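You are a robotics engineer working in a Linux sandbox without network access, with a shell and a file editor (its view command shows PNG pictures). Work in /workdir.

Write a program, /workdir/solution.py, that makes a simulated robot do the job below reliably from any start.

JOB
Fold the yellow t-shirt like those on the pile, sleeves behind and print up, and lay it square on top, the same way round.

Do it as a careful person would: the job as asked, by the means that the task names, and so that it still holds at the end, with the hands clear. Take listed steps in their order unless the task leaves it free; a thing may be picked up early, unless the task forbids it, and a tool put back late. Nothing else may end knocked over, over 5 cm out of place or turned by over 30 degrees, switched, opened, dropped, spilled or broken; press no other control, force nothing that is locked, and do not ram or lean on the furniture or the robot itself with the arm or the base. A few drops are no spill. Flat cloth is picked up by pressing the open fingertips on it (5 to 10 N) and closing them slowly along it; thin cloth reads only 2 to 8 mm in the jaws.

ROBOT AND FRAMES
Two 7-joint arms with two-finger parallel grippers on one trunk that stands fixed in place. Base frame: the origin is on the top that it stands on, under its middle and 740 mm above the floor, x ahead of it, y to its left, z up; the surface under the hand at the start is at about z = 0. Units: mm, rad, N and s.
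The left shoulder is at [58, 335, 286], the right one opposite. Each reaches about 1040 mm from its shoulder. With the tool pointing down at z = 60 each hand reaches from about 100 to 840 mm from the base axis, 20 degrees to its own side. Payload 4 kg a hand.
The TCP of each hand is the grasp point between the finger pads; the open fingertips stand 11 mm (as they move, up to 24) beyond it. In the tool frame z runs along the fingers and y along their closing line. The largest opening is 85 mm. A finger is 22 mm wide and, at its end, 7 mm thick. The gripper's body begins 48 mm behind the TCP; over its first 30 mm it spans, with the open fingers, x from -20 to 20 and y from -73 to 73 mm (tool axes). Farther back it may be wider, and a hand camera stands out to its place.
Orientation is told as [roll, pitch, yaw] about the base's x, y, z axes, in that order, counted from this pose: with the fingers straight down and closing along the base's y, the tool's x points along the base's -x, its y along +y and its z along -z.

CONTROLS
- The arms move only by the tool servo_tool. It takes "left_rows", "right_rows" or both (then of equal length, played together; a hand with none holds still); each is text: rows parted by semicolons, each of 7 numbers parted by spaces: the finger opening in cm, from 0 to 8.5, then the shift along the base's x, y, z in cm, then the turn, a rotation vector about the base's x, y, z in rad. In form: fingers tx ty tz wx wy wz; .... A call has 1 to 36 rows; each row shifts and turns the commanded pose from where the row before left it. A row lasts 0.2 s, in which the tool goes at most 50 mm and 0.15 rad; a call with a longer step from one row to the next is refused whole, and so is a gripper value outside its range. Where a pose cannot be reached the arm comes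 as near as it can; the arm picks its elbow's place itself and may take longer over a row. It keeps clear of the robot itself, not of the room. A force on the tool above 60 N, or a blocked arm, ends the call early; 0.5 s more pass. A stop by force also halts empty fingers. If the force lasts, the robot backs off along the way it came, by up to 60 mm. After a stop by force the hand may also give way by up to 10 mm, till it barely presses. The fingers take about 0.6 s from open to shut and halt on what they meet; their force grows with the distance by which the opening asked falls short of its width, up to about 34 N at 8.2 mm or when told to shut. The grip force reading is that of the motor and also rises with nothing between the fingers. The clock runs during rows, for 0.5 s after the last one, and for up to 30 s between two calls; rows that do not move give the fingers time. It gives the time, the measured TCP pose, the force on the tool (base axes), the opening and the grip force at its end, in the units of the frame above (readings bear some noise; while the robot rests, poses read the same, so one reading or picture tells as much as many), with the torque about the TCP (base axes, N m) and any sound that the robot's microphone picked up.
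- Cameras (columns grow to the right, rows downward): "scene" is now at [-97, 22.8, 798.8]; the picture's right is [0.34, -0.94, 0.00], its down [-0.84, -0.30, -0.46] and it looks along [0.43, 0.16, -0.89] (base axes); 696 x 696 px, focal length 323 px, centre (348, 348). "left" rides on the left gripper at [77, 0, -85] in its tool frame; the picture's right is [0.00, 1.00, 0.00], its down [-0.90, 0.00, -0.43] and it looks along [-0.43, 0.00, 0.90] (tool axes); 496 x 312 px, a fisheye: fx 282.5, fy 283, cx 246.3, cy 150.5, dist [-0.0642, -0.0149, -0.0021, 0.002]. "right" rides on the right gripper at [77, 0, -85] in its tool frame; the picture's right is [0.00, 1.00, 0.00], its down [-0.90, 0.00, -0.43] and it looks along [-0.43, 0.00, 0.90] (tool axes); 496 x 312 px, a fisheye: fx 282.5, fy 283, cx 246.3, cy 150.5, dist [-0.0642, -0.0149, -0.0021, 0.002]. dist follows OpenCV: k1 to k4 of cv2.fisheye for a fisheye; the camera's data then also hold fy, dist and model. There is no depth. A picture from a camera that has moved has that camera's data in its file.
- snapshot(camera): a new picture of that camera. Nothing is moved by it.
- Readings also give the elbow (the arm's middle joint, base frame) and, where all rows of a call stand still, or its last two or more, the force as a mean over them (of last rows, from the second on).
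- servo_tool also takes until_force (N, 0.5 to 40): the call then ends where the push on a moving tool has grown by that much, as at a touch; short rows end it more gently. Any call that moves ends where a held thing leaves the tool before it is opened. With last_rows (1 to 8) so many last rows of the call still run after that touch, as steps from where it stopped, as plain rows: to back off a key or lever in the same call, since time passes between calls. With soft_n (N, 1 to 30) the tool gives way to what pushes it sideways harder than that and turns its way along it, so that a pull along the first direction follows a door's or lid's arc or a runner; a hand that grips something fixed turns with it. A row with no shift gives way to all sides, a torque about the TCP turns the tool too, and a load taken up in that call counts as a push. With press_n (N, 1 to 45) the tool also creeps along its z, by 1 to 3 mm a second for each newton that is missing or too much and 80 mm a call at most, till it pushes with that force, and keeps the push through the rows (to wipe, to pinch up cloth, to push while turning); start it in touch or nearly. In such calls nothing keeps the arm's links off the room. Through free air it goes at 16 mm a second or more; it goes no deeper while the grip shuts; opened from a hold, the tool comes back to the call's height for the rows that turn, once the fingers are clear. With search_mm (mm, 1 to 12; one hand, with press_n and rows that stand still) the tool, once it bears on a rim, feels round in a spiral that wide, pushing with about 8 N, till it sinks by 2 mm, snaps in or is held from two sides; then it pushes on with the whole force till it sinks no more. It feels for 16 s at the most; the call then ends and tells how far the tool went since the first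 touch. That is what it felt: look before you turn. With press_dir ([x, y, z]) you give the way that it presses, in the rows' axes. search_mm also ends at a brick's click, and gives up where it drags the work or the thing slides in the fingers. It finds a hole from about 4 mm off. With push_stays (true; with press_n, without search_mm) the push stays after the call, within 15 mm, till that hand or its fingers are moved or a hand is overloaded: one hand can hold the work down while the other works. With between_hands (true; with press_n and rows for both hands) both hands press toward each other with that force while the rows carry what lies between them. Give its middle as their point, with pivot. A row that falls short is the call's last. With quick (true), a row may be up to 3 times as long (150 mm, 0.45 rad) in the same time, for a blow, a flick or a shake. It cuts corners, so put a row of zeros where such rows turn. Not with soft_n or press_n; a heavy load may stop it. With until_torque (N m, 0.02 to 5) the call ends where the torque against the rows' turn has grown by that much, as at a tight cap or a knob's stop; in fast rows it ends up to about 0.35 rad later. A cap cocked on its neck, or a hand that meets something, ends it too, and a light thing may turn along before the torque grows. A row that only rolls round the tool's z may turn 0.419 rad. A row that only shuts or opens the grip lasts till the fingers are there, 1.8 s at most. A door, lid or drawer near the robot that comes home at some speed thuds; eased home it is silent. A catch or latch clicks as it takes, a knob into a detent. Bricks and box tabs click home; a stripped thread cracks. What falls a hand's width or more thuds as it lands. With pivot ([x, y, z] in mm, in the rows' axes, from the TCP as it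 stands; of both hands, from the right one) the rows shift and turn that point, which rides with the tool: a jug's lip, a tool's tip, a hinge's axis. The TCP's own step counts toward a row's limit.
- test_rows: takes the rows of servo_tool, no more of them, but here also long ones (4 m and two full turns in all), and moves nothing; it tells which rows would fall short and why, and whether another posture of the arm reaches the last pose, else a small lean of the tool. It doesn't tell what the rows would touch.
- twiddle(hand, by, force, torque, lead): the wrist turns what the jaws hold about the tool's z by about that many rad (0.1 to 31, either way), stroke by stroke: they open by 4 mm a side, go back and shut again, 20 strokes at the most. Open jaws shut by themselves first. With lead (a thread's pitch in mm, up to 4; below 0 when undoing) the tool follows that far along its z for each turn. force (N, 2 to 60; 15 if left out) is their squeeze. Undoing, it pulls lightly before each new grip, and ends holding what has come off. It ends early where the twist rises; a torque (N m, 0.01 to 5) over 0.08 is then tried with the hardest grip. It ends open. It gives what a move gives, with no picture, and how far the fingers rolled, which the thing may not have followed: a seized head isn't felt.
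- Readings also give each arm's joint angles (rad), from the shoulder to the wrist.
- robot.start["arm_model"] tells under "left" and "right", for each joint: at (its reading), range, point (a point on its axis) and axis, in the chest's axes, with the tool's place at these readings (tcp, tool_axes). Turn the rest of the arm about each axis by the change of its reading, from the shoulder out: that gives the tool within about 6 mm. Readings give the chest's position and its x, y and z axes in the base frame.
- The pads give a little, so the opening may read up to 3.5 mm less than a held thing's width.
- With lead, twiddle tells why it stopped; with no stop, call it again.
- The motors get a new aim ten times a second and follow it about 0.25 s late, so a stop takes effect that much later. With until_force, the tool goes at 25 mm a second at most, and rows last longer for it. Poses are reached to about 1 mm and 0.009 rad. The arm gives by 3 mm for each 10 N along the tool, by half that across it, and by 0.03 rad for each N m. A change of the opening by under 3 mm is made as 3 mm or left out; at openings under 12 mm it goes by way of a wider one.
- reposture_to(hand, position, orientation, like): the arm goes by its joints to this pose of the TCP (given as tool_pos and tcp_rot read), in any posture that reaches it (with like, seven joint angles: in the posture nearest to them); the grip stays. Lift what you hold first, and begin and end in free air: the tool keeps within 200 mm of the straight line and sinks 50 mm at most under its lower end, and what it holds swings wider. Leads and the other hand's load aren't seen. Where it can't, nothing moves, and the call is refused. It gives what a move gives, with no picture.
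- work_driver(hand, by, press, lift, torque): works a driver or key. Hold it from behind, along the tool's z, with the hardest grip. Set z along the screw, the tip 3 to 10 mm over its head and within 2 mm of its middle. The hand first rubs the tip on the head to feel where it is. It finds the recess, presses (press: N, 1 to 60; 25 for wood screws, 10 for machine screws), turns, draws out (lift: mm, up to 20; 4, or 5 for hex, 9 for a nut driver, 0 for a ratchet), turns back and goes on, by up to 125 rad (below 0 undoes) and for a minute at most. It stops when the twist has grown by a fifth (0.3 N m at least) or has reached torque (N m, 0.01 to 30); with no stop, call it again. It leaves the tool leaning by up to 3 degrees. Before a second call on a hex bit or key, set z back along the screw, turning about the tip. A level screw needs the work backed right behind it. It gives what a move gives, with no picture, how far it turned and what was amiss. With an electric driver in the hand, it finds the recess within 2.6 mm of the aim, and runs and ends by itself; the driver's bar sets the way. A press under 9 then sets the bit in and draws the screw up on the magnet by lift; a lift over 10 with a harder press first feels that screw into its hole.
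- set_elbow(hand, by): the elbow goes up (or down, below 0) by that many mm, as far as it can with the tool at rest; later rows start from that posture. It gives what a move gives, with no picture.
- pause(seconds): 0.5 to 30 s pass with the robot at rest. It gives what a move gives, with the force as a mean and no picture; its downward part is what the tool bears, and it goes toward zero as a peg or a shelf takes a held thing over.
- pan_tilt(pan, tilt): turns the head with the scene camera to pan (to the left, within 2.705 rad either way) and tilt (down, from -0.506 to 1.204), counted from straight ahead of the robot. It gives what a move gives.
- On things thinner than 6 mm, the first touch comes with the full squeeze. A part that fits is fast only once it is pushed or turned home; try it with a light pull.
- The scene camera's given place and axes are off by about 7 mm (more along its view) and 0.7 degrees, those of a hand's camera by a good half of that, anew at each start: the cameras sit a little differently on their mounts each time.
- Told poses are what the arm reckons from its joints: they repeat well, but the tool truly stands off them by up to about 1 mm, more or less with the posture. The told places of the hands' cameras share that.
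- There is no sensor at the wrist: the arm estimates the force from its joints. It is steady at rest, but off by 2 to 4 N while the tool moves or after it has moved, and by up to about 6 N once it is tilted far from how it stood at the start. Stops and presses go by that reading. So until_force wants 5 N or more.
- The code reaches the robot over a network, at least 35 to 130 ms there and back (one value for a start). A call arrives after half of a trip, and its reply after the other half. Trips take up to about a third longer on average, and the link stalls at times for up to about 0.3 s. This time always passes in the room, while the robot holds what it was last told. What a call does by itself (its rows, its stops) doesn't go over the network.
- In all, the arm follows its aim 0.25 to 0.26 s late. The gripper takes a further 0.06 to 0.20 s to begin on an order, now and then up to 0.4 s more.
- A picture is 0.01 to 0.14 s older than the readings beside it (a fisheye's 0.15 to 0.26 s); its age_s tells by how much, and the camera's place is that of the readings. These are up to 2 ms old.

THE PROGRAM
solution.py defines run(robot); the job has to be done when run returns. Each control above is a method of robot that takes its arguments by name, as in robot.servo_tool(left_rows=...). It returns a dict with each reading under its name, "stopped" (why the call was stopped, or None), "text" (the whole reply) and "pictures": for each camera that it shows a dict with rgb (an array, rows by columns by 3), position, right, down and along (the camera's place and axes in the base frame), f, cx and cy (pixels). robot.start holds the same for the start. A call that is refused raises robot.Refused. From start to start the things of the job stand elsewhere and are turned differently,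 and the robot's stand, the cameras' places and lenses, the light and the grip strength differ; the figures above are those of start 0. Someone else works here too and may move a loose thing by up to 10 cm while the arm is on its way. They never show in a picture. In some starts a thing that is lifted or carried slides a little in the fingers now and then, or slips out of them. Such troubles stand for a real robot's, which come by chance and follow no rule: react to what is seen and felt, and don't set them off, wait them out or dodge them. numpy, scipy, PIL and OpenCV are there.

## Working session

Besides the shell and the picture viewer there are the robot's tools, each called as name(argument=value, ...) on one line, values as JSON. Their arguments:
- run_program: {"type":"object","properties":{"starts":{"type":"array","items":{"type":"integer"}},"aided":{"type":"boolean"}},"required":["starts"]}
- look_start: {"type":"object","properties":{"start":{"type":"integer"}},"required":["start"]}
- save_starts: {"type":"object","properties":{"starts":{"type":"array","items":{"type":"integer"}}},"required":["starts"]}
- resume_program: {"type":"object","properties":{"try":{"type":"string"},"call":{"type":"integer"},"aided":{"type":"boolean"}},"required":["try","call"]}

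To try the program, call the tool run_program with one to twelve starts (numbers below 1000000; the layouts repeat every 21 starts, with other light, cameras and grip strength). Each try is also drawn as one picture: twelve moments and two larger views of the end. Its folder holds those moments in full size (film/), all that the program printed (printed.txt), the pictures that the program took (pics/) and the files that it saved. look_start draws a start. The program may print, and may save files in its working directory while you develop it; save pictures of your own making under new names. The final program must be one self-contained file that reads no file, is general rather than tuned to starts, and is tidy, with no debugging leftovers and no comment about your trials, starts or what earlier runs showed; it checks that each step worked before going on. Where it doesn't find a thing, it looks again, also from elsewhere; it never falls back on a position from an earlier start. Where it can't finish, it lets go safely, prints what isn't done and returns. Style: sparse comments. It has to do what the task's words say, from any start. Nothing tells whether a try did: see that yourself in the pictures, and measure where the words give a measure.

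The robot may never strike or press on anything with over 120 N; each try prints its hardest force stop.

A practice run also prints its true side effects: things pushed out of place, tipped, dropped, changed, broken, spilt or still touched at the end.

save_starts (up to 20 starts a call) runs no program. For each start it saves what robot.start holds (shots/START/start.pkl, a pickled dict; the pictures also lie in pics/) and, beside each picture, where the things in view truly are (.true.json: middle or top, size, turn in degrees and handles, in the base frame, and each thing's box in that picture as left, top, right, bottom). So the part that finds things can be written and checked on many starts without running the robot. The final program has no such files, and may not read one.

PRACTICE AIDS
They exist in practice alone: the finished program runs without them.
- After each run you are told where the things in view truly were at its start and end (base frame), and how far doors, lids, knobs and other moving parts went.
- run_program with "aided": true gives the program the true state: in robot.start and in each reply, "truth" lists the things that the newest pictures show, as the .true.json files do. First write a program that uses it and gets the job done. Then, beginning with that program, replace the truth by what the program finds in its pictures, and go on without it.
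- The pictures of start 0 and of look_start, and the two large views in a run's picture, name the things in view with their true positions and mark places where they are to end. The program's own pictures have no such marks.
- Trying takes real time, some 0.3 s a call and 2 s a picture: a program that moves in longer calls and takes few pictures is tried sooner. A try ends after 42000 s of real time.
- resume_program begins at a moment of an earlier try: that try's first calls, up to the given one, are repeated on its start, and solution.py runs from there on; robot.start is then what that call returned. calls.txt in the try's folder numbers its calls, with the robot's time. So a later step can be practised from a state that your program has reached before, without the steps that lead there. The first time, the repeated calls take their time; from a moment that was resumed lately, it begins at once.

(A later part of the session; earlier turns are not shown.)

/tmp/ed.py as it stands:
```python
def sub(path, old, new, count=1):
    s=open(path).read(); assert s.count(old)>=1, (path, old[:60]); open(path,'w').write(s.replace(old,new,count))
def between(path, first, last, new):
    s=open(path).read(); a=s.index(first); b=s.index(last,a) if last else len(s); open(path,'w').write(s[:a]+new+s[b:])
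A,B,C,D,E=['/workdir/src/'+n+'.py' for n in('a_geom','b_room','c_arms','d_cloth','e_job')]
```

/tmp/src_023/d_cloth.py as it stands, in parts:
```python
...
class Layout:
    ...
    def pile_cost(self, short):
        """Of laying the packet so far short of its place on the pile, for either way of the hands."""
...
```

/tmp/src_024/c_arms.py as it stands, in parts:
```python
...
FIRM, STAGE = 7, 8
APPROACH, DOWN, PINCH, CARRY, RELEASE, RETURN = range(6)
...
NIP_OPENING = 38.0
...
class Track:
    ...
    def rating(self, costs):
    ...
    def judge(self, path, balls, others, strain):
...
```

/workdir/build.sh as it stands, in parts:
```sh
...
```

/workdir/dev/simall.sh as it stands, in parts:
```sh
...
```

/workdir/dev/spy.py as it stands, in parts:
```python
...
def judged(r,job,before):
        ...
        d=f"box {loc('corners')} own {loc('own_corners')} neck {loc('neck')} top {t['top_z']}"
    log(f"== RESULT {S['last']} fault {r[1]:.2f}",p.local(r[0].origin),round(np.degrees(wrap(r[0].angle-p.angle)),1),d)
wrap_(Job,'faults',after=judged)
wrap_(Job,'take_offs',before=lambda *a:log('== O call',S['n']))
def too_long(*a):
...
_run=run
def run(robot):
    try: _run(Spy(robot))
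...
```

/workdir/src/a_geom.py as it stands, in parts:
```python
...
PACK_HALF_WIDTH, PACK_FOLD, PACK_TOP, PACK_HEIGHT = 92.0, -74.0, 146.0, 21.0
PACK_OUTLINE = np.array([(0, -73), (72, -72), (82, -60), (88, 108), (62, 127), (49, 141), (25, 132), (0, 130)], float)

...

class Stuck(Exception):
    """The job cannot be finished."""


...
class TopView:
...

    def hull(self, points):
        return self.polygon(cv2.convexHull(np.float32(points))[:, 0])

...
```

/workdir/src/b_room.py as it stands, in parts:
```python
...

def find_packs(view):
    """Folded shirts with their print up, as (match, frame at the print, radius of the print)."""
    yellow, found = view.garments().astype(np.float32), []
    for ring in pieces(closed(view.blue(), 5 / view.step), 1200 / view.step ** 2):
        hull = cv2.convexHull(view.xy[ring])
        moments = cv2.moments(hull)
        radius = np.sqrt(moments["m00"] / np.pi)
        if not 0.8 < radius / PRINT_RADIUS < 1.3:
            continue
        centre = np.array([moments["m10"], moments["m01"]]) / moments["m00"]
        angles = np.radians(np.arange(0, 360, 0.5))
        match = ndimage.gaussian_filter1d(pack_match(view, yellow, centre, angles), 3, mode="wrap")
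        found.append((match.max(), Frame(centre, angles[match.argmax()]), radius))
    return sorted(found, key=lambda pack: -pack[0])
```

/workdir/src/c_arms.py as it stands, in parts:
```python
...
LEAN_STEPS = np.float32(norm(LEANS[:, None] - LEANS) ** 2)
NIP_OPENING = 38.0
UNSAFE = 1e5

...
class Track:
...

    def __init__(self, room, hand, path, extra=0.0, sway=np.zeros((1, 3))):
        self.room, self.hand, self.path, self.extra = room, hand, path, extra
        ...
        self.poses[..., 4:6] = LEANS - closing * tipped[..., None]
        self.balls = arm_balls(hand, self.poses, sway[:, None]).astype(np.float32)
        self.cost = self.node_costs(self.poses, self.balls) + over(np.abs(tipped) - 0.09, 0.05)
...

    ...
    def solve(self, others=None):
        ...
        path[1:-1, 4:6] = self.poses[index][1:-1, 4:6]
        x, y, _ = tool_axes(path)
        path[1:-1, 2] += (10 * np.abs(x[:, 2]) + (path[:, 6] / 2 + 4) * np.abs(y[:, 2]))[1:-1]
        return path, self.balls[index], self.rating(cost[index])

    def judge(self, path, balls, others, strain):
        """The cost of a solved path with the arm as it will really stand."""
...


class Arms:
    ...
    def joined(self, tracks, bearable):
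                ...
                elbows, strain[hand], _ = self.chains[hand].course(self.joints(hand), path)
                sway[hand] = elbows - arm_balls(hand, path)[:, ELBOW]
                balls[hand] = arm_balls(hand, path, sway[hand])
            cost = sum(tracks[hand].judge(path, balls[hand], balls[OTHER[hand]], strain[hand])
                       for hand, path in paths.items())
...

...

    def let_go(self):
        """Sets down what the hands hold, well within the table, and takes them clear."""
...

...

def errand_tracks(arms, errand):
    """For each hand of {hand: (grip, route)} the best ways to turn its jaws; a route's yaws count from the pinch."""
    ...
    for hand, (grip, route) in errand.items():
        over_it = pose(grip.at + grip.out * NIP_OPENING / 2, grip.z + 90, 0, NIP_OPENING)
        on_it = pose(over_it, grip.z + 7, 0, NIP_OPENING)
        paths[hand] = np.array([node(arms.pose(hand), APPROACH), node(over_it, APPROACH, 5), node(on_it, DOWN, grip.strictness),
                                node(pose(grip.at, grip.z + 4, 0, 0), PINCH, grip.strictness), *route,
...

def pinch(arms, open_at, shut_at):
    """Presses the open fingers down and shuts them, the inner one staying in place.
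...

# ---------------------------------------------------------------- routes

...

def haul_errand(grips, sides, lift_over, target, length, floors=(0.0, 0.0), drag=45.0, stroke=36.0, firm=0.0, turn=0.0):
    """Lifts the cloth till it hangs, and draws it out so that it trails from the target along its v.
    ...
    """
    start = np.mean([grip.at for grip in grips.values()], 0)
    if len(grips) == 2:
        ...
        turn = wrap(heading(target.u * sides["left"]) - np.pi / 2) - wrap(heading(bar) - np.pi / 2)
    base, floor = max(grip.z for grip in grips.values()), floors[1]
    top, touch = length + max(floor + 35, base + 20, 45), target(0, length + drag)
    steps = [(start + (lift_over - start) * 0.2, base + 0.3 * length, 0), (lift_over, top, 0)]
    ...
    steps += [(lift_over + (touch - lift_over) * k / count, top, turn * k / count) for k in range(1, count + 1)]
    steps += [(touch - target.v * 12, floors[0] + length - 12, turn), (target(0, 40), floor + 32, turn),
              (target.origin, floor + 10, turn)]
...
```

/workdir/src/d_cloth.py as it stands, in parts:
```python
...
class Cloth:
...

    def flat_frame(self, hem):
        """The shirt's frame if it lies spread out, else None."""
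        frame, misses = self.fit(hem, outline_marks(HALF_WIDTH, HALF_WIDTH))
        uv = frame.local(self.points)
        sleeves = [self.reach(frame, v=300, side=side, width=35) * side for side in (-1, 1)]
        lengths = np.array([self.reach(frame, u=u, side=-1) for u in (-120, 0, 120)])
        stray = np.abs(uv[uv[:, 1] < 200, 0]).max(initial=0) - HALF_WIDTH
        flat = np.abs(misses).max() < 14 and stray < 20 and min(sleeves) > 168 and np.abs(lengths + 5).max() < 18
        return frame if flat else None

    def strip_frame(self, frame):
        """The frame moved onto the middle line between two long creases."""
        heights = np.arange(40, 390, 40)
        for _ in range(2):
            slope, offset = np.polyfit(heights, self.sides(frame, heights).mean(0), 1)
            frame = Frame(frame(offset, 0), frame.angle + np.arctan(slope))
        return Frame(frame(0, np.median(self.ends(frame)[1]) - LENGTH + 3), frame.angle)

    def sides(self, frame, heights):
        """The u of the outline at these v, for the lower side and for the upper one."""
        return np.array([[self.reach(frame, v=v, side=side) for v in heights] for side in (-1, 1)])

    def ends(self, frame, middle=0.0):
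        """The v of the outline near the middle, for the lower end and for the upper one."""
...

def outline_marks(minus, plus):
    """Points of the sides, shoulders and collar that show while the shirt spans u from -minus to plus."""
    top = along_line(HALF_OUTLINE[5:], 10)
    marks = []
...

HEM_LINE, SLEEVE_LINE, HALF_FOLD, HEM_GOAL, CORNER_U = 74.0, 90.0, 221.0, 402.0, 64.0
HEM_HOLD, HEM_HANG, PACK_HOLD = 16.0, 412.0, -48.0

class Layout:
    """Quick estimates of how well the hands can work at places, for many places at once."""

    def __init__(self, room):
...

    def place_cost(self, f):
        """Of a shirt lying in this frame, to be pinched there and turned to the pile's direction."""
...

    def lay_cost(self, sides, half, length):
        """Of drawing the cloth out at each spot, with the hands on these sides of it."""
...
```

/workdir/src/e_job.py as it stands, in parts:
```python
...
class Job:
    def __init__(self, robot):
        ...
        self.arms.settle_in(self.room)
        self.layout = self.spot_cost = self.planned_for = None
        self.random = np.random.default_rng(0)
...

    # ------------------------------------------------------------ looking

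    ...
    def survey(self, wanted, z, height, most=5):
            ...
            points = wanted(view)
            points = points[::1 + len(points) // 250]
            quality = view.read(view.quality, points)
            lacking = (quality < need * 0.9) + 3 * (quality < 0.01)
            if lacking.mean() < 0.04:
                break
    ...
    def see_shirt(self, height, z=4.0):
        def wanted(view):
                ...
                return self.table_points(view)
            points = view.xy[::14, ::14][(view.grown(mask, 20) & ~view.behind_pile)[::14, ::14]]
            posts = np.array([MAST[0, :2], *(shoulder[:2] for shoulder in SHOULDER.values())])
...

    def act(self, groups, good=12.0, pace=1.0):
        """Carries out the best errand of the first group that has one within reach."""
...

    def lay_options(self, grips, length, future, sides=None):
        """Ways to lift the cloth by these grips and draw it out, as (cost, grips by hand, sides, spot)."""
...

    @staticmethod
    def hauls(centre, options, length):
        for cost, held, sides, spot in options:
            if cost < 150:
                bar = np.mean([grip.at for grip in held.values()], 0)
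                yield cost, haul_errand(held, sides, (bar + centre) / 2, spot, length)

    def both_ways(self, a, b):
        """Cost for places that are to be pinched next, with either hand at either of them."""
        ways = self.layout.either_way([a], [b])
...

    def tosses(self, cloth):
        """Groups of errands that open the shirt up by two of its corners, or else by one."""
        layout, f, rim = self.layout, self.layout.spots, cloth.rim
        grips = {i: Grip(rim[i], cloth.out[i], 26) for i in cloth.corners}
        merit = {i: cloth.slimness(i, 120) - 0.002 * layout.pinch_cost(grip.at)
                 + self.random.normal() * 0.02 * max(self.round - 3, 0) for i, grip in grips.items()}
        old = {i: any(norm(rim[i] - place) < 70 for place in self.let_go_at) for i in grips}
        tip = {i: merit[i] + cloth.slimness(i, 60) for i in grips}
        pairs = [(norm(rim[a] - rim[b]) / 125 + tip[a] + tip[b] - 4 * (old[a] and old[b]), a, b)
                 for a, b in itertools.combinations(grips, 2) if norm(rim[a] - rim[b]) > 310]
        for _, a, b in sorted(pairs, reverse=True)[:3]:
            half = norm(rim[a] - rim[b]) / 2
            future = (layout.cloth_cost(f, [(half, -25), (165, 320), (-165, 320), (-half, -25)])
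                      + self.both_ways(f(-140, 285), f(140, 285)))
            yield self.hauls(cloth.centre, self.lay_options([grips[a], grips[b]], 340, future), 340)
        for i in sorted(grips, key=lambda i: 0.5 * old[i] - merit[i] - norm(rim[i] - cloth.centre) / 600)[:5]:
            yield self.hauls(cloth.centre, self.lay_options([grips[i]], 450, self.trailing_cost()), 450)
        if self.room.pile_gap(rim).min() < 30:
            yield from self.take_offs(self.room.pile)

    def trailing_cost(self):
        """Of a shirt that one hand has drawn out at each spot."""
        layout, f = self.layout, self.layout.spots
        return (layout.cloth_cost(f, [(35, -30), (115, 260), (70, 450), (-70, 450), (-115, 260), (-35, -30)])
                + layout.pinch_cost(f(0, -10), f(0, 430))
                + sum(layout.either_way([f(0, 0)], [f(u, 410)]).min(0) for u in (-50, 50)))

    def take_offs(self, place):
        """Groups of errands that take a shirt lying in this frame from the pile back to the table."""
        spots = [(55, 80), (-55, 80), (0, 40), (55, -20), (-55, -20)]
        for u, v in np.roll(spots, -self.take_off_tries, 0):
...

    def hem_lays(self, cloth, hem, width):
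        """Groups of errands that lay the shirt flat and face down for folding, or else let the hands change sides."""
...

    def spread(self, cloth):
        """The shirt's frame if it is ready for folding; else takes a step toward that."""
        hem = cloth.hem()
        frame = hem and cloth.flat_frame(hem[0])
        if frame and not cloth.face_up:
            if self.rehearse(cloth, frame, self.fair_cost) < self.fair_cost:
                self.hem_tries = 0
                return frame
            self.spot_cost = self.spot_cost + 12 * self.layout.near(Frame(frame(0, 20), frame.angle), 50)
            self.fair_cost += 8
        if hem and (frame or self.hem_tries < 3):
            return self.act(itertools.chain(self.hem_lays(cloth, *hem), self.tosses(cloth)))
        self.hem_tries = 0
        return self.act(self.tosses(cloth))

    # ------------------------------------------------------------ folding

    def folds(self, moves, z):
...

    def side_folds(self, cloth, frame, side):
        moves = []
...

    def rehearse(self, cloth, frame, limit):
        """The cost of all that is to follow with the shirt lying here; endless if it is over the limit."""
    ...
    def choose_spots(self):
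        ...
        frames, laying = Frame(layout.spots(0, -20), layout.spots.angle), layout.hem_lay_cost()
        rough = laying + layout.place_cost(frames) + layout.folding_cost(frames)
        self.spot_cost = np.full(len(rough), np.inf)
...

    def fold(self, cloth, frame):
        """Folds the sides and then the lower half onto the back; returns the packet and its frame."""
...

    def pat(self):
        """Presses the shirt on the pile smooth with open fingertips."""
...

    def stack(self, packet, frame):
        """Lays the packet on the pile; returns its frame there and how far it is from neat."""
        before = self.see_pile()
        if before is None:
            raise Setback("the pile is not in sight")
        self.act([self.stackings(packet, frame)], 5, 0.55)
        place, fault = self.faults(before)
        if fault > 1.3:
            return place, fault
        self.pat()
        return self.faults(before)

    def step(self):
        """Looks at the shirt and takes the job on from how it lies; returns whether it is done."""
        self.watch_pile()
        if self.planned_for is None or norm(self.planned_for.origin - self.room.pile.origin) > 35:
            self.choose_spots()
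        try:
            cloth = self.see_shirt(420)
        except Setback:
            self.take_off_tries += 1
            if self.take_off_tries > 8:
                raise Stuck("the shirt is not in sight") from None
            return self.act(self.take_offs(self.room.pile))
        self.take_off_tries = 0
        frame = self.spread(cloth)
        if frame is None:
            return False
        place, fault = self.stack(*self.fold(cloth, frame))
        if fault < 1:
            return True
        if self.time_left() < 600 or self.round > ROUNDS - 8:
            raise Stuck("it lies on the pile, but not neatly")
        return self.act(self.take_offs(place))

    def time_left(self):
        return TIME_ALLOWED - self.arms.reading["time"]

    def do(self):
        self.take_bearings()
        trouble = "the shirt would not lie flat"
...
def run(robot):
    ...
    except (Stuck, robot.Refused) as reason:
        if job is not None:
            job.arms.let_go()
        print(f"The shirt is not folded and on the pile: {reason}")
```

```bash
cd /workdir && python3 - <<'E'
exec(open('/tmp/ed.py').read())
# ---- geometry / constants
sub(A,'''PACK_OUTLINE = np''','''COLLAR_SEAMS = [(1, 77), (16, 79), (31, 87), (42, 98), (51, 113), (57, 127)], [(1, 119), (32, 123)]
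PACK_OUTLINE = np''')
sub(A,'''class Stuck(Exception):''','''class Miss(Setback):
    """A pinch got no hold, and the cloth lies much as it did."""


class Stuck(Exception):''')
sub(A,'''    def hull(self, points):''','''    def seams(self):
        """Thin dark lines on the cloth."""
        light = np.log(self.rgb.sum(-1, np.float32) + 10)
        ridges = cv2.GaussianBlur(light, (0, 0), 3.75 / self.step) - cv2.GaussianBlur(light, (0, 0), 1.25 / self.step)
        return np.clip(ridges, -0.03, 0.03) * (self.distance(self.yellow()) < -2)

    def hull(self, points):''')
# ---- pile
between(B,"def find_packs(view):",None,'''def find_packs(view):
    """Folded shirts with their print up, as (match, frame at the print, least width of the print)."""
    yellow, found = view.garments().astype(np.float32), []
    for ring in pieces(closed(view.blue(), 5 / view.step), 1200 / view.step ** 2):
        hull = cv2.convexHull(view.xy[ring])
        moments = cv2.moments(hull)
        if not 0.8 < np.sqrt(moments["m00"] / np.pi) / PRINT_RADIUS < 1.3:
            continue
        centre = np.array([moments["m10"], moments["m01"]]) / moments["m00"]
        angles = np.radians(np.arange(0, 360, 0.5))
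        match = ndimage.gaussian_filter1d(pack_match(view, yellow, centre, angles), 3, mode="wrap")
        width = np.ptp(way(angles) @ hull[:, 0].T, axis=1).min()
        found.append((match.max(), Frame(centre, angles[match.argmax()]), width))
    return sorted(found, key=lambda pack: -pack[0])


def find_neck(view, frame):
    """The back of the neck of a folded shirt whose print is at this frame's origin."""
    half = np.vstack([along_line(seam, 3) for seam in COLLAR_SEAMS])
    tries = grid(np.arange(-8, 9, 2), np.arange(-12, 13, 1.5), np.arange(-0.4, 0.41, 0.02))
    seams = Frame(frame.origin, frame.angle + tries[:, 2:]).world(np.vstack([half, half * (-1, 1)]) + tries[:, None, :2])
    best = tries[view.read(view.seams(), seams).sum(1).argmax()]
    return Frame(frame.origin, frame.angle + best[2]).world(PACK_OUTLINE[-1] + best[:2])
''')
# ---- arms
sub(C,"NIP_OPENING = 38.0\n","")
sub(C,"sway=np.zeros((1, 3))):","sway=np.zeros((1, 1, 3))):")
sub(C,"self.balls = arm_balls(hand, self.poses, sway[:, None]).astype(np.float32)","self.balls = (arm_balls(hand, self.poses) + sway[:, None]).astype(np.float32)")
between(C,"        x, y, _ = tool_axes(path)\n","    def judge(self",'''        path[1:-1, :3] += self.allowance(path)[1:-1]
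        return path, self.balls[index], self.rating(cost[index])

    @staticmethod
    def allowance(path):
        """Shifts for a leaning hand, which bears and pinches with the lower corners of its fingertips."""
        x, y, _ = tool_axes(path)
        stage = path[:, STAGE]
        corner = np.clip(30 * x[stage == DOWN, 2].sum(), -9, 9)
        shifts = corner * x * ~np.isin(stage, (APPROACH, RETURN))[:, None]
        aloft = (stage == CARRY) & (np.roll(stage, -1) == CARRY)
        shifts[~aloft, 2] = (10 * np.abs(x[:, 2]) + (path[:, 6] / 2 + 4) * np.abs(y[:, 2]))[~aloft]
        return shifts

''')
sub(C,'''                sway[hand] = elbows - arm_balls(hand, path)[:, ELBOW]
                balls[hand] = arm_balls(hand, path, sway[hand])
''','''                balls[hand] = arm_balls(hand, path, elbows - arm_balls(hand, path)[:, ELBOW])
                sway[hand] = balls[hand] - arm_balls(hand, np.c_[tracks[hand].path[:, :3], path[:, 3:]])
''')
between(C,"    def let_go(self):","def errand_tracks",'''    def open_up(self):
        shut = [hand for hand in HANDS if self.opening[hand] < 20]
        if shut:
            self.play({hand: [[4, 0, 0, 0, 0, 0, 0]] * 4 for hand in shut})

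    def let_go(self):
        """Sets down what the hands hold, well within the table, and takes them clear."""
        holding = [hand for hand in HANDS if self.holds(hand)]
        if holding:
            middle, xy = np.mean([self.pose(hand)[:2] for hand in holding], 0), self.room.map.xy
            place = xy.reshape(-1, 2)[np.argmin(self.room.heap_cost + (norm(xy - middle) / 200) ** 2)]
            if len(holding) == 1:
                self.move({OTHER[holding[0]]: self.home[OTHER[holding[0]]]})
            held = {hand: self.pose(hand) for hand in holding}
            for share, z in ((0.2, 420), (1, 420), (1, 90)):
                self.move({hand: pose(p[:2] + share * (place - middle), z, p[3], 0, p[4:6]) for hand, p in held.items()})
        self.open_up()
        self.go_home()


class Grip:
    """A pinch across the cloth's edge: one finger on the cloth, the other outside it and lower by the tilt.

    Strictness is the cost of a skew, and bulk what the jaws should read at least.
    """

    def __init__(self, edge, out, depth=28.0, z=0.0, strictness=2.0, tilt=0.0, bulk=1.85):
        self.out, self.z, self.strictness, self.tilt, self.bulk = unit(out), z, strictness, tilt, bulk
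        self.at, self.opening = edge - self.out * depth, depth + 11


''')
sub(C,'''        over_it = pose(grip.at + grip.out * NIP_OPENING / 2, grip.z + 90, 0, NIP_OPENING)
        on_it = pose(over_it, grip.z + 7, 0, NIP_OPENING)
''','''        over_it = pose(grip.at + grip.out * grip.opening / 2, grip.z + 90, 0, grip.opening)
        on_it = pose(over_it, grip.z + 7, 0, grip.opening)
''')
sub(C,"out * NIP_OPENING / 2","out * grip.opening / 2")
between(C,"def pinch(arms","# ---------------------------------------------------------------- routes",'''def pinch(arms, grips, open_at, shut_at):
    """Presses the open fingers down and shuts them, the inner one staying in place.

    A hand that gets too little tries again, wider and deeper in the cloth; returns each hand's shift.
    """
    inward = {hand: unit(shut_at[hand][:2] - open_at[hand][:2]) for hand in grips}
    hands, shifts = list(grips), {}
    for wider in (0, 12, 24):
        again, rows = {}, {}
        for hand in hands:
            opening, shifts[hand] = grips[hand].opening + wider, inward[hand] * 0.65 * wider
            deeper = open_at[hand][:7] + np.r_[inward[hand] * 0.15 * wider, np.zeros(5)]
            again[hand] = np.array([arms.pose(hand) + np.eye(7)[2] * 8, deeper + np.eye(7)[2] * 25, deeper])
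            again[hand][:, 6] = 25, opening, opening
            rows[hand] = [[opening / 10, 0, 0, 0, 0, 0, 0]] * 4
            rows[hand] += [[opening / 60 * left, *inward[hand] * opening / 120, 0, 0, 0, 0] for left in range(5, -1, -1)]
        if wider:
            arms.follow(again, slack=14)
        trouble = arms.play(rows, press_n=10, press_dir=[0, 0, -1])
        hands = [hand for hand in hands if not arms.holds(hand, grips[hand].bulk)]
        if trouble or not hands:
            break
    if trouble or not all(arms.holds(hand, 0.7 * grip.bulk) for hand, grip in grips.items()):
        arms.open_up()
        raise Miss(trouble or "the pinch came up empty")
    return shifts


def carry_out(arms, plan, pace):
    """Pinches the cloth, takes it along the plan's paths and lets go of it."""
    def part(stage):
        return {hand: path[1:][path[1:, STAGE] == stage] for hand, path in plan.paths.items()}

    trouble = arms.follow(part(APPROACH), quick=True) or arms.touching() or arms.follow(part(DOWN), slack=14)
    if trouble:
        raise Miss(trouble)
    shifts = pinch(arms, {hand: grip for hand, (grip, _) in plan.errand.items()},
                   *({hand: path[-1] for hand, path in part(stage).items()} for stage in (DOWN, PINCH)))
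    carry, leave = part(CARRY), part(RELEASE)
    for hand, shift in shifts.items():
        back = unit(carry[hand][-1, :2] - leave[hand][-1, :2]) * norm(shift)
        carry[hand][:, :2] += np.linspace(shift, back, len(carry[hand]))
        leave[hand][:, :2] += back
    # Cloth that comes to hang is let settle, and checked, before it is carried off and before it is laid.
    heights = next(iter(carry.values()))[:, 2]
    hanging = np.flatnonzero(heights > max(heights.max() - 16, 220)) + 1
    for leg in np.split(np.arange(len(heights)), sorted({*hanging[:1], *hanging[-1:]})):
        trouble = arms.follow({hand: path[leg] for hand, path in carry.items()}, pace=pace)
        if trouble or not all(arms.holds(hand) for hand in carry):
            raise Setback(trouble or "the cloth slipped out")
    trouble = arms.follow(leave, slack=25)
    if trouble:
        arms.open_up()
    else:
        arms.follow(part(RETURN), quick=True)
    arms.go_home()


''')
# ---- cloth
between(D,"    def flat_frame(self","    def sides(self",'''    def flat_frame(self, hem):
        """The shirt's frame if it lies spread out, else None."""
        frame, misses = self.fit(hem, outline_marks(HALF_WIDTH, HALF_WIDTH))
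        u, v = frame.local(self.points).T
        if np.abs(misses).max() > 14 or np.abs(u[v < 200]).max(initial=0) > HALF_WIDTH + 20:
            return None
        sleeves = [self.reach(frame, v=300, side=side, width=35) * side for side in (-1, 1)]
        lengths = np.array([self.reach(frame, u=u, side=-1) for u in (-120, 0, 120)])
        return frame if min(sleeves) > 168 and np.abs(lengths + 5).max() < 18 else None

    def strip_frame(self, frame):
        """The frame moved onto the middle line between the long creases, and turned part way to the collar."""
        heights = np.arange(170, 390, 30)
        for _ in range(2):
            slope, offset = np.polyfit(heights, self.sides(frame, heights).mean(0), 1)
            frame = Frame(frame(offset, 0), frame.angle + np.arctan(slope))
        shifts = grid(np.arange(-30, 31, 2), np.arange(-40, 41, 2))
        misses = self.view.read(self.gap, frame.world(outline_marks(86, 86) + shifts[:, None]))
        aside, ahead = shifts[np.minimum(np.abs(misses), 8).sum(1).argmin()]
        turned = Frame(frame(0, HALF_FOLD + ahead), frame.angle + 0.4 * aside / (LENGTH - HALF_FOLD))
        return Frame(turned(0, -HALF_FOLD), turned.angle)

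''')
between(D,"    def ends(self","\n\ndef outline_marks",'''    def lower_edge(self, frame, across):
        return np.array([self.reach(frame, u=u, side=-1) for u in across])
''')
between(D,"HEM_LINE, SLEEVE_LINE,","\n\nclass Layout",'''HEM_LINE, SLEEVE_LINE, HALF_FOLD, HEM_GOAL, CORNER_U = 71.0, 90.0, 219.0, 396.0, 60.0
HEM_HOLD, HEM_HANG, PACK_HOLD = 16.0, 412.0, -56.0
''')
between(D,"    def place_cost(self","    def lay_cost(self",'''    def pile_cost(self):
        """Of laying the packet on the pile with both hands, for either way of them."""
        return self.either_way(*[[self.room.pile(s * CORNER_U, v) for v in (PACK_HOLD, 140)] for s in (1, -1)])

    def place_cost(self, f):
        """Of a shirt lying in this frame, to be pinched there and turned to the pile's direction."""
        return (self.cloth_cost(f, OUTLINE) + 1.5 * wrap(f.angle - self.room.pile.angle - np.pi) ** 2
                + sum(self.pinch_cost(f(s * 145, 25), f(s * 195, 295), f(s * CORNER_U, -10)) for s in (-1, 1)))

    def folding_cost(self, f, two_handed):
        """Of the hands' work on a shirt that lies face down in this frame."""
        cost = self.either_way(*[[f(s * CORNER_U, 20), f(s * CORNER_U, HEM_GOAL)] for s in (-1, 1)]).min(0)
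        for s in (-1, 1):
            cost = cost + self.either_way([f(s * 135, 25), f(s * 40, 25)], [f(s * 190, 295), f(-s * 10, 295)]).min(0)
        if two_handed:
            here, there = self.either_way(*[[f(s * CORNER_U, HALF_FOLD + 20)] for s in (-1, 1)]), self.pile_cost()
            return cost + np.minimum(*(2 * a + b for a, b in zip(here, there - there.min())))
        places = f(0, HALF_FOLD + 20), self.room.pile(0, PACK_HOLD), self.room.pile(0, PACK_TOP)
        return cost + np.minimum(*(sum(self.hand_cost(hand, xy) for xy in places) for hand in HANDS))

''')
# ---- job
between(E,"        self.layout = self.spot_cost","    # ------------------------------------------------------------ looking",'''        self.layout = self.spot_cost = self.planned_for = self.laid_at = None
        self.random = np.random.default_rng(0)
        self.hem_tries = self.rumpled_lays = self.toss_tries = self.take_off_tries = self.stack_tries = 0
        self.fair_cost, self.two_handed = np.inf, True
        self.last_held = []

''')
between(E,"            points = view.xy[::14, ::14]","            posts = ",'''            gap = np.where(view.behind_pile, np.inf, view.distance(mask))
            points = np.vstack([view.xy[::14, ::14][np.abs(gap[::14, ::14]) < 20], view.xy[::50, ::50][gap[::50, ::50] < 0]])
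''')
sub(E,"points[::1 + len(points) // 250]","points[::1 + len(points) // 320]")
sub(E,"lacking.mean() < 0.04","lacking.mean() < 0.03")
between(E,"    def act(self","    def lay_options",'''    def times_held(self, place):
        """How many times running the cloth at this place has been taken up with two hands."""
        return max((times for where, times in self.last_held if norm(place - where) < 70), default=0)

    def act(self, groups, good=12.0, pace=1.0):
        """Carries out the best errand of the first group that has one within reach."""
        self.arms.go_home()
        for errands in groups:
            plan = choose_plan(self.arms, errands, good)
            if plan:
                self.last_held = [(route[-5][:2], self.times_held(grip.at) + 1 if len(plan.errand) == 2 else 0.1)
                                  for grip, route in plan.errand.values()]
                return carry_out(self.arms, plan, pace)
        raise Setback("the hands cannot get at the shirt")

''')
between(E,"    def tosses(self","    def hem_lays(self",'''    def tosses(self, cloth):
        """Groups of errands that open the shirt up by two of its corners, or else by one; fresh corners come first."""
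        layout, f, rim = self.layout, self.layout.spots, cloth.rim
        self.toss_tries += 1
        grips = {i: Grip(rim[i], cloth.out[i], 26) for i in cloth.corners}
        merit = {i: cloth.slimness(i, 120) - 0.002 * layout.pinch_cost(grip.at)
                 + self.random.normal() * 0.04 * np.clip(self.toss_tries - 3, 0, 6) for i, grip in grips.items()}
        held = {i: self.times_held(rim[i]) for i in grips}
        tip = {i: merit[i] + cloth.slimness(i, 60) for i in grips if held[i] < 2}
        pairs = [(norm(rim[a] - rim[b]) / 125 + tip[a] + tip[b], a, b) for a, b in itertools.combinations(tip, 2)
                 if norm(rim[a] - rim[b]) > 300 and not (held[a] and held[b]) and self.toss_tries % 6]
        for _, a, b in sorted(pairs, reverse=True)[:3]:
            half = norm(rim[a] - rim[b]) / 2
            future = (layout.cloth_cost(f, [(half, -25), (165, 320), (-165, 320), (-half, -25)])
                      + self.both_ways(f(-140, 285), f(140, 285)) + layout.fall_cost(f(0, 150)))
            yield self.hauls(cloth.centre, self.lay_options([grips[a], grips[b]], 340, future), 340)
        ranked = sorted(grips, key=lambda i: 0.5 * (held[i] > 0) - merit[i] - norm(rim[i] - cloth.centre) / 600)
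        roomiest = cloth.points[np.argmin(layout.pinch_cost(cloth.points) + cloth.view.read(cloth.gap, cloth.points) / 9)]
        for grip in [grips[i] for i in ranked[:5]] + [Grip(roomiest + (14, 0), (1, 0), strictness=0.3)]:
            yield self.draw_outs(cloth.centre, grip)

    def draw_outs(self, centre, grip):
        """Errands that lift the shirt by one hand and lay it out long."""
        layout, f = self.layout, self.layout.spots
        future = (layout.cloth_cost(f, [(35, -30), (115, 260), (70, 450), (-70, 450), (-115, 260), (-35, -30)])
                  + layout.pinch_cost(f(0, -10), f(0, 430)) + layout.fall_cost(f(0, 0), f(60, 250), f(-60, 250))
                  + sum(layout.either_way([f(0, 0)], [f(u, 410)]).min(0) for u in (-50, 50)))
        return self.hauls(centre, self.lay_options([grip], 450, future), 450)

''')
between(E,"    def spread(self","    # ------------------------------------------------------------ folding",'''    def spread(self, cloth):
        """The shirt's frame if it is ready for folding; else takes a step toward that."""
        hem = cloth.hem()
        frame = hem and cloth.flat_frame(hem[0])
        if frame and not cloth.face_up:
            if self.rehearse(cloth, frame, self.fair_cost) < self.fair_cost:
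                self.hem_tries = self.rumpled_lays = self.toss_tries = 0
                return frame
            self.spot_cost = self.spot_cost + 12 * self.layout.near(Frame(frame(0, 20), frame.angle), 50)
            self.fair_cost += 8
        self.rumpled_lays = 0 if frame else self.rumpled_lays + (self.hem_tries > 0)
        if hem and self.rumpled_lays < 2:
            return self.act(itertools.chain(self.hem_lays(cloth, *hem), self.tosses(cloth)))
        self.hem_tries = self.rumpled_lays = 0
        return self.act(self.tosses(cloth))

''')
between(E,"    def side_folds(self","    def rehearse(self",'''    def side_folds(self, cloth, frame, side, further=0.0):
        moves = []
        for v, line in ((cloth.reach(frame, u=side * 135, side=-1) + 20 + further, HEM_LINE), (305, SLEEVE_LINE)):
            grip = Grip(frame(cloth.reach(frame, v=v, side=side), v), frame.u * side, 28 + further, strictness=4)
            moves.append((grip, frame(2 * side * line - frame.local(grip.at)[0], v)))
        return self.folds(moves, 10)

    def half_folds(self, cloth, frame, further=0.0):
        across = cloth.sides(frame, [45])[:, 0] + np.array([1, -1]) * (14 + further)
        hem = cloth.lower_edge(frame, across + (8, -8))
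        return self.folds([(Grip(frame(u, v), -frame.v, 33, strictness=8, tilt=0.06),
                            frame(u - across.mean(), HEM_GOAL + hem.mean() - v)) for u, v in zip(across, hem)], 16)

    def stackings(self, packet, frame, further=0.0):
        """Errands that take the packet by its fold, turn it over and draw it onto the pile."""
        layout, pile, top = self.layout, self.room.pile, self.room.pile_top
        fold = packet.lower_edge(frame, (-50, 0, 50)).mean()
        target = Frame(pile(0, PACK_HOLD + further + (fold - HALF_FOLD) / 2), pile.angle)

        def grip(u):
            edge = np.clip(packet.reach(frame, u=u, side=-1), fold - 10, fold + 10)
            return Grip(frame(u, edge - 3), -frame.v, fold + further + 31 - edge, strictness=10, tilt=0.12, bulk=4.4)

        def haul(grips, sides, **options):
            return haul_errand(grips, sides, frame(0, 390), target, LENGTH - 2 - fold - further, top, 5, 26, **options)

        errands = []
        if self.two_handed:
            for hands, half in itertools.product(itertools.permutations(HANDS), CORNER_U + np.array([0, 8, -7])):
                grips, sides = dict(zip(hands, (grip(-half), grip(half)))), dict(zip(hands, (1, -1)))
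                cost = (layout.pair_cost(*(frame(-sides[hand] * CORNER_U, fold + 28) for hand in HANDS))
                        + layout.pair_cost(*(target(sides[hand] * CORNER_U, 0) for hand in HANDS)))
                errands.append((cost + abs(half - CORNER_U) / 3, haul(grips, sides, firm=5)))
        else:
            turn = wrap(pile.angle - frame.angle - np.pi)
            for hand, angle in itertools.product(HANDS, (turn, turn - np.sign(turn) * 2 * np.pi)):
                cost = layout.hand_cost(hand, frame(0, fold)) + layout.hand_cost(hand, target.origin) + angle ** 2
                errands.append((cost, haul({hand: grip(0)}, {}, firm=8, turn=angle)))
        errands.sort(key=lambda errand: errand[0])
        return [errand for errand in errands if errand[0] < errands[0][0] + 15]

''')
between(E,"        rough = laying + layout","    @staticmethod\n    def check_crease",'''        for self.two_handed in (True, False)[int(layout.pile_cost().min() > 60):]:
            rough = laying + layout.place_cost(frames) + layout.folding_cost(frames, self.two_handed)
            self.spot_cost = np.full(len(rough), np.inf)
            for i in layout.best_spots(rough, 14, 90):
                shirt = Cloth(view, view.polygon(frames[i].world(OUTLINE)))
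                self.spot_cost[i] = self.rehearse(shirt, frames[i], self.spot_cost.min() + 15)
            self.fair_cost = 1.2 * self.spot_cost.min() + 18
            if self.fair_cost < np.inf:
                return
        raise Stuck("there is no room to fold it within reach of the pile")

''')
between(E,"    def fold(self","    def pat(self",'''    def insist(self, errands, cloth, *args, pace=1.0):
        """Carries out a step of the folding; after a miss it looks again and reaches further into the cloth."""
        for further in (0, 5, 10):
            try:
                return self.act([errands(cloth, *args, further)], 5, pace)
            except Miss:
                cloth = self.see_shirt(450)
        raise Setback("the fingers get no hold of the shirt")

    def fold(self, cloth, frame):
        """Folds the sides and then the lower half onto the back; returns the packet and its frame."""
        self.insist(self.side_folds, cloth, frame, -1)
        cloth = self.see_shirt(450)
        frame, _ = cloth.fit(frame, outline_marks(SLEEVE_LINE, HALF_WIDTH))
        self.check_crease(cloth, frame, -1)
        self.insist(self.side_folds, cloth, frame, 1)
        cloth = self.see_shirt(450)
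        frame = cloth.strip_frame(frame)
        self.check_strip(cloth, frame)
        self.insist(self.half_folds, cloth, frame)
        packet = self.see_shirt(400, 10)
        if np.abs(packet.lower_edge(frame, (-50, 0, 50)) - HALF_FOLD).max() > 24:
            raise Setback("the lower half did not fold straight")
        return packet, frame

    # ------------------------------------------------------------ stacking

    def fault(self, before):
        """By what share of the allowance the shirt on the pile misses being neat; notes where it lies."""
        pile = self.room.pile
        around = pile.world(grid(np.arange(-120, 121, 30), np.arange(-100, 171, 30)))
        view = self.survey(lambda _: around, self.room.pile_top + 20, 380, 3)
        packs = [pack for pack in find_packs(view) if norm(pack[1].origin - pile.origin) < 120]
        if not packs:
            return np.inf
        _, rough, print_width = packs[0]
        neck = find_neck(view, Frame(rough.origin, pile.angle))
        own = self.laid_at = Frame(rough.origin, heading(neck - rough.origin))
        rim = Cloth(view, view.footprint(own.origin)).rim
        beyond_pile = own.local(rim[before.read(before.distance(before.footprint(pile.origin)), rim) > 6])
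        return max((np.abs(beyond_pile - (0, 30)) - (PACK_HALF_WIDTH, 114)).max(initial=0) / 17,
                   self.room.pile_gap(rim).max() / 22,
                   (np.abs(pile.local(own.origin) - (0, 4)) / (17, 20)).max(),
                   (np.abs(pile.local(neck) - PACK_OUTLINE[-1]) / 22).max(),
                   abs(wrap(own.angle - pile.angle)) / 0.17,
                   (2 * PRINT_RADIUS - print_width) / 10)

''')
sub(E,'''    def insist(self''','''    @staticmethod
    def check_strip(cloth, frame):
        heights = np.arange(40, 390, 40)
        low, high = cloth.sides(frame, heights)
        misses = high - low - 2 * np.interp(heights, (20, 305), (HEM_LINE, SLEEVE_LINE))
        if np.sort(np.abs(misses))[-2] > 34 or not 163 < np.median((high - low)[heights > HALF_FOLD]) < 204:
            raise Setback("the sides did not fold to the pile's width")

    def insist(self''')
between(E,"    def stack(self","def run(robot)",'''    def stack(self, packet, frame):
        """Lays the packet on the pile; returns how far it is from neat."""
        before = self.see_pile() or self.see_pile()
        if before is None:
            raise Setback("the pile is not in sight")
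        self.laid_at, self.take_off_tries = self.room.pile, 0
        self.insist(self.stackings, packet, frame, pace=0.55)
        fault = self.fault(before)
        if fault > 1.35:
            return fault
        self.pat()
        return self.fault(before)

    def take_off(self):
        """Takes the shirt from the pile back to the table."""
        place, self.laid_at = self.laid_at, None
        spots = np.roll([(55, 80), (-55, 80), (0, 40), (55, -20), (-55, -20)], -self.take_off_tries, 0)
        grips = [Grip(place(u, v + 26), place.v, 26, self.room.pile_top, 0.3, bulk=1.2) for u, v in spots]
        self.take_off_tries += 1
        try:
            self.act(self.draw_outs(self.room.pile(0, 36), grip) for grip in grips)
        except Setback:
            self.laid_at = place if self.take_off_tries < 4 else None
            raise

    def step(self):
        """Looks at the shirt and takes the job on from how it lies; returns whether it is done."""
        self.watch_pile()
        if self.laid_at is None and (self.planned_for is None or norm(self.planned_for.origin - self.room.pile.origin) > 35):
            self.choose_spots()
        try:
            cloth = self.see_shirt(420)
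        except Setback:
            if self.laid_at is not None:
                return self.take_off()
            try:
                cloth = self.see_shirt(520)
            except Setback as lost:
                raise Stuck(str(lost)) from None
        self.laid_at = None
        frame = self.spread(cloth)
        if frame is None:
            return False
        if self.stack(*self.fold(cloth, frame)) < 1 + 0.1 * min(self.stack_tries, 3):
            return True
        self.stack_tries += 1
        if self.time_left() < 650:
            raise Stuck("it lies on the pile, but not neatly")
        return self.take_off()

    def time_left(self):
        return TIME_ALLOWED - self.arms.reading["time"]

    def do(self):
        self.take_bearings()
        trouble = "the shirt would not lie flat"
        for _ in range(ROUNDS):
            try:
                if self.step():
                    return
            except (Setback, ValueError, IndexError, cv2.error, self.arms.robot.Refused) as setback:
                trouble = str(setback)
                self.arms.let_go()
            if self.time_left() < 0:
                break
        raise Stuck(trouble)


''')
between(C,"def haul_errand(","    start = np.mean",'''def haul_errand(grips, sides, lift_over, target, length, floor=0.0, drag=45.0, stroke=36.0, firm=0.0, turn=0.0):
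    """Lifts the cloth till it hangs, and draws it out so that it trails from the target along its v."""
''')
sub(C,"    base, floor = max(grip.z for grip in grips.values()), floors[1]\n","    base = max(grip.z for grip in grips.values())\n")
sub(C,"floors[0] + length","floor + length")
sub(E,'''        if job is not None:
            job.arms.let_go()
''','''        if job is not None:
            with contextlib.suppress(robot.Refused):
                job.arms.let_go()
''')
S='/workdir/dev/spy.py'
sub(S,'''fault {r[1]:.2f}",p.local(r[0].origin),round(np.degrees(wrap(r[0].angle-p.angle)),1),d)''','''fault {r:.2f}",p.local(job.laid_at.origin),round(np.degrees(wrap(job.laid_at.angle-p.angle)),1),d)''')
sub(S,"wrap_(Job,'faults'","wrap_(Job,'fault'")
sub(S,"wrap_(Job,'take_offs'","wrap_(G,'carry_out'); wrap_(Job,'take_off'")
E
grep -n "NIP_OPENING\|\.ends(\|let_go_at\|self.round" src/*.py; ./build.sh && time dev/simall.sh 0 1 3 8 5 19
```

```text
1857 solution.py
CRASH AttributeError("'Layout' object has no attribute 'fall_cost'")
CRASH AttributeError("'Layout' object has no attribute 'fall_cost'")
CRASH AttributeError("'Layout' object has no attribute 'fall_cost'")
CRASH AttributeError("'Layout' object has no attribute 'fall_cost'")
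CRASH AttributeError("'Layout' object has no attribute 'fall_cost'")
CRASH AttributeError("'Layout' object has no attribute 'fall_cost'")
0 <Traceback (most recent c> t 14.0 real 93
1 <Traceback (most recent c> t 19.6 real 65
3 <Traceback (most recent c> t 13.0 real 81
8 <Traceback (most recent c> t 22.5 real 187
5 <Traceback (most recent c> t 13.9 real 60
19 <Traceback (most recent c> t 18.7 real 71
real	4m41.723s
user	9m13.127s
sys	0m3.353s
```

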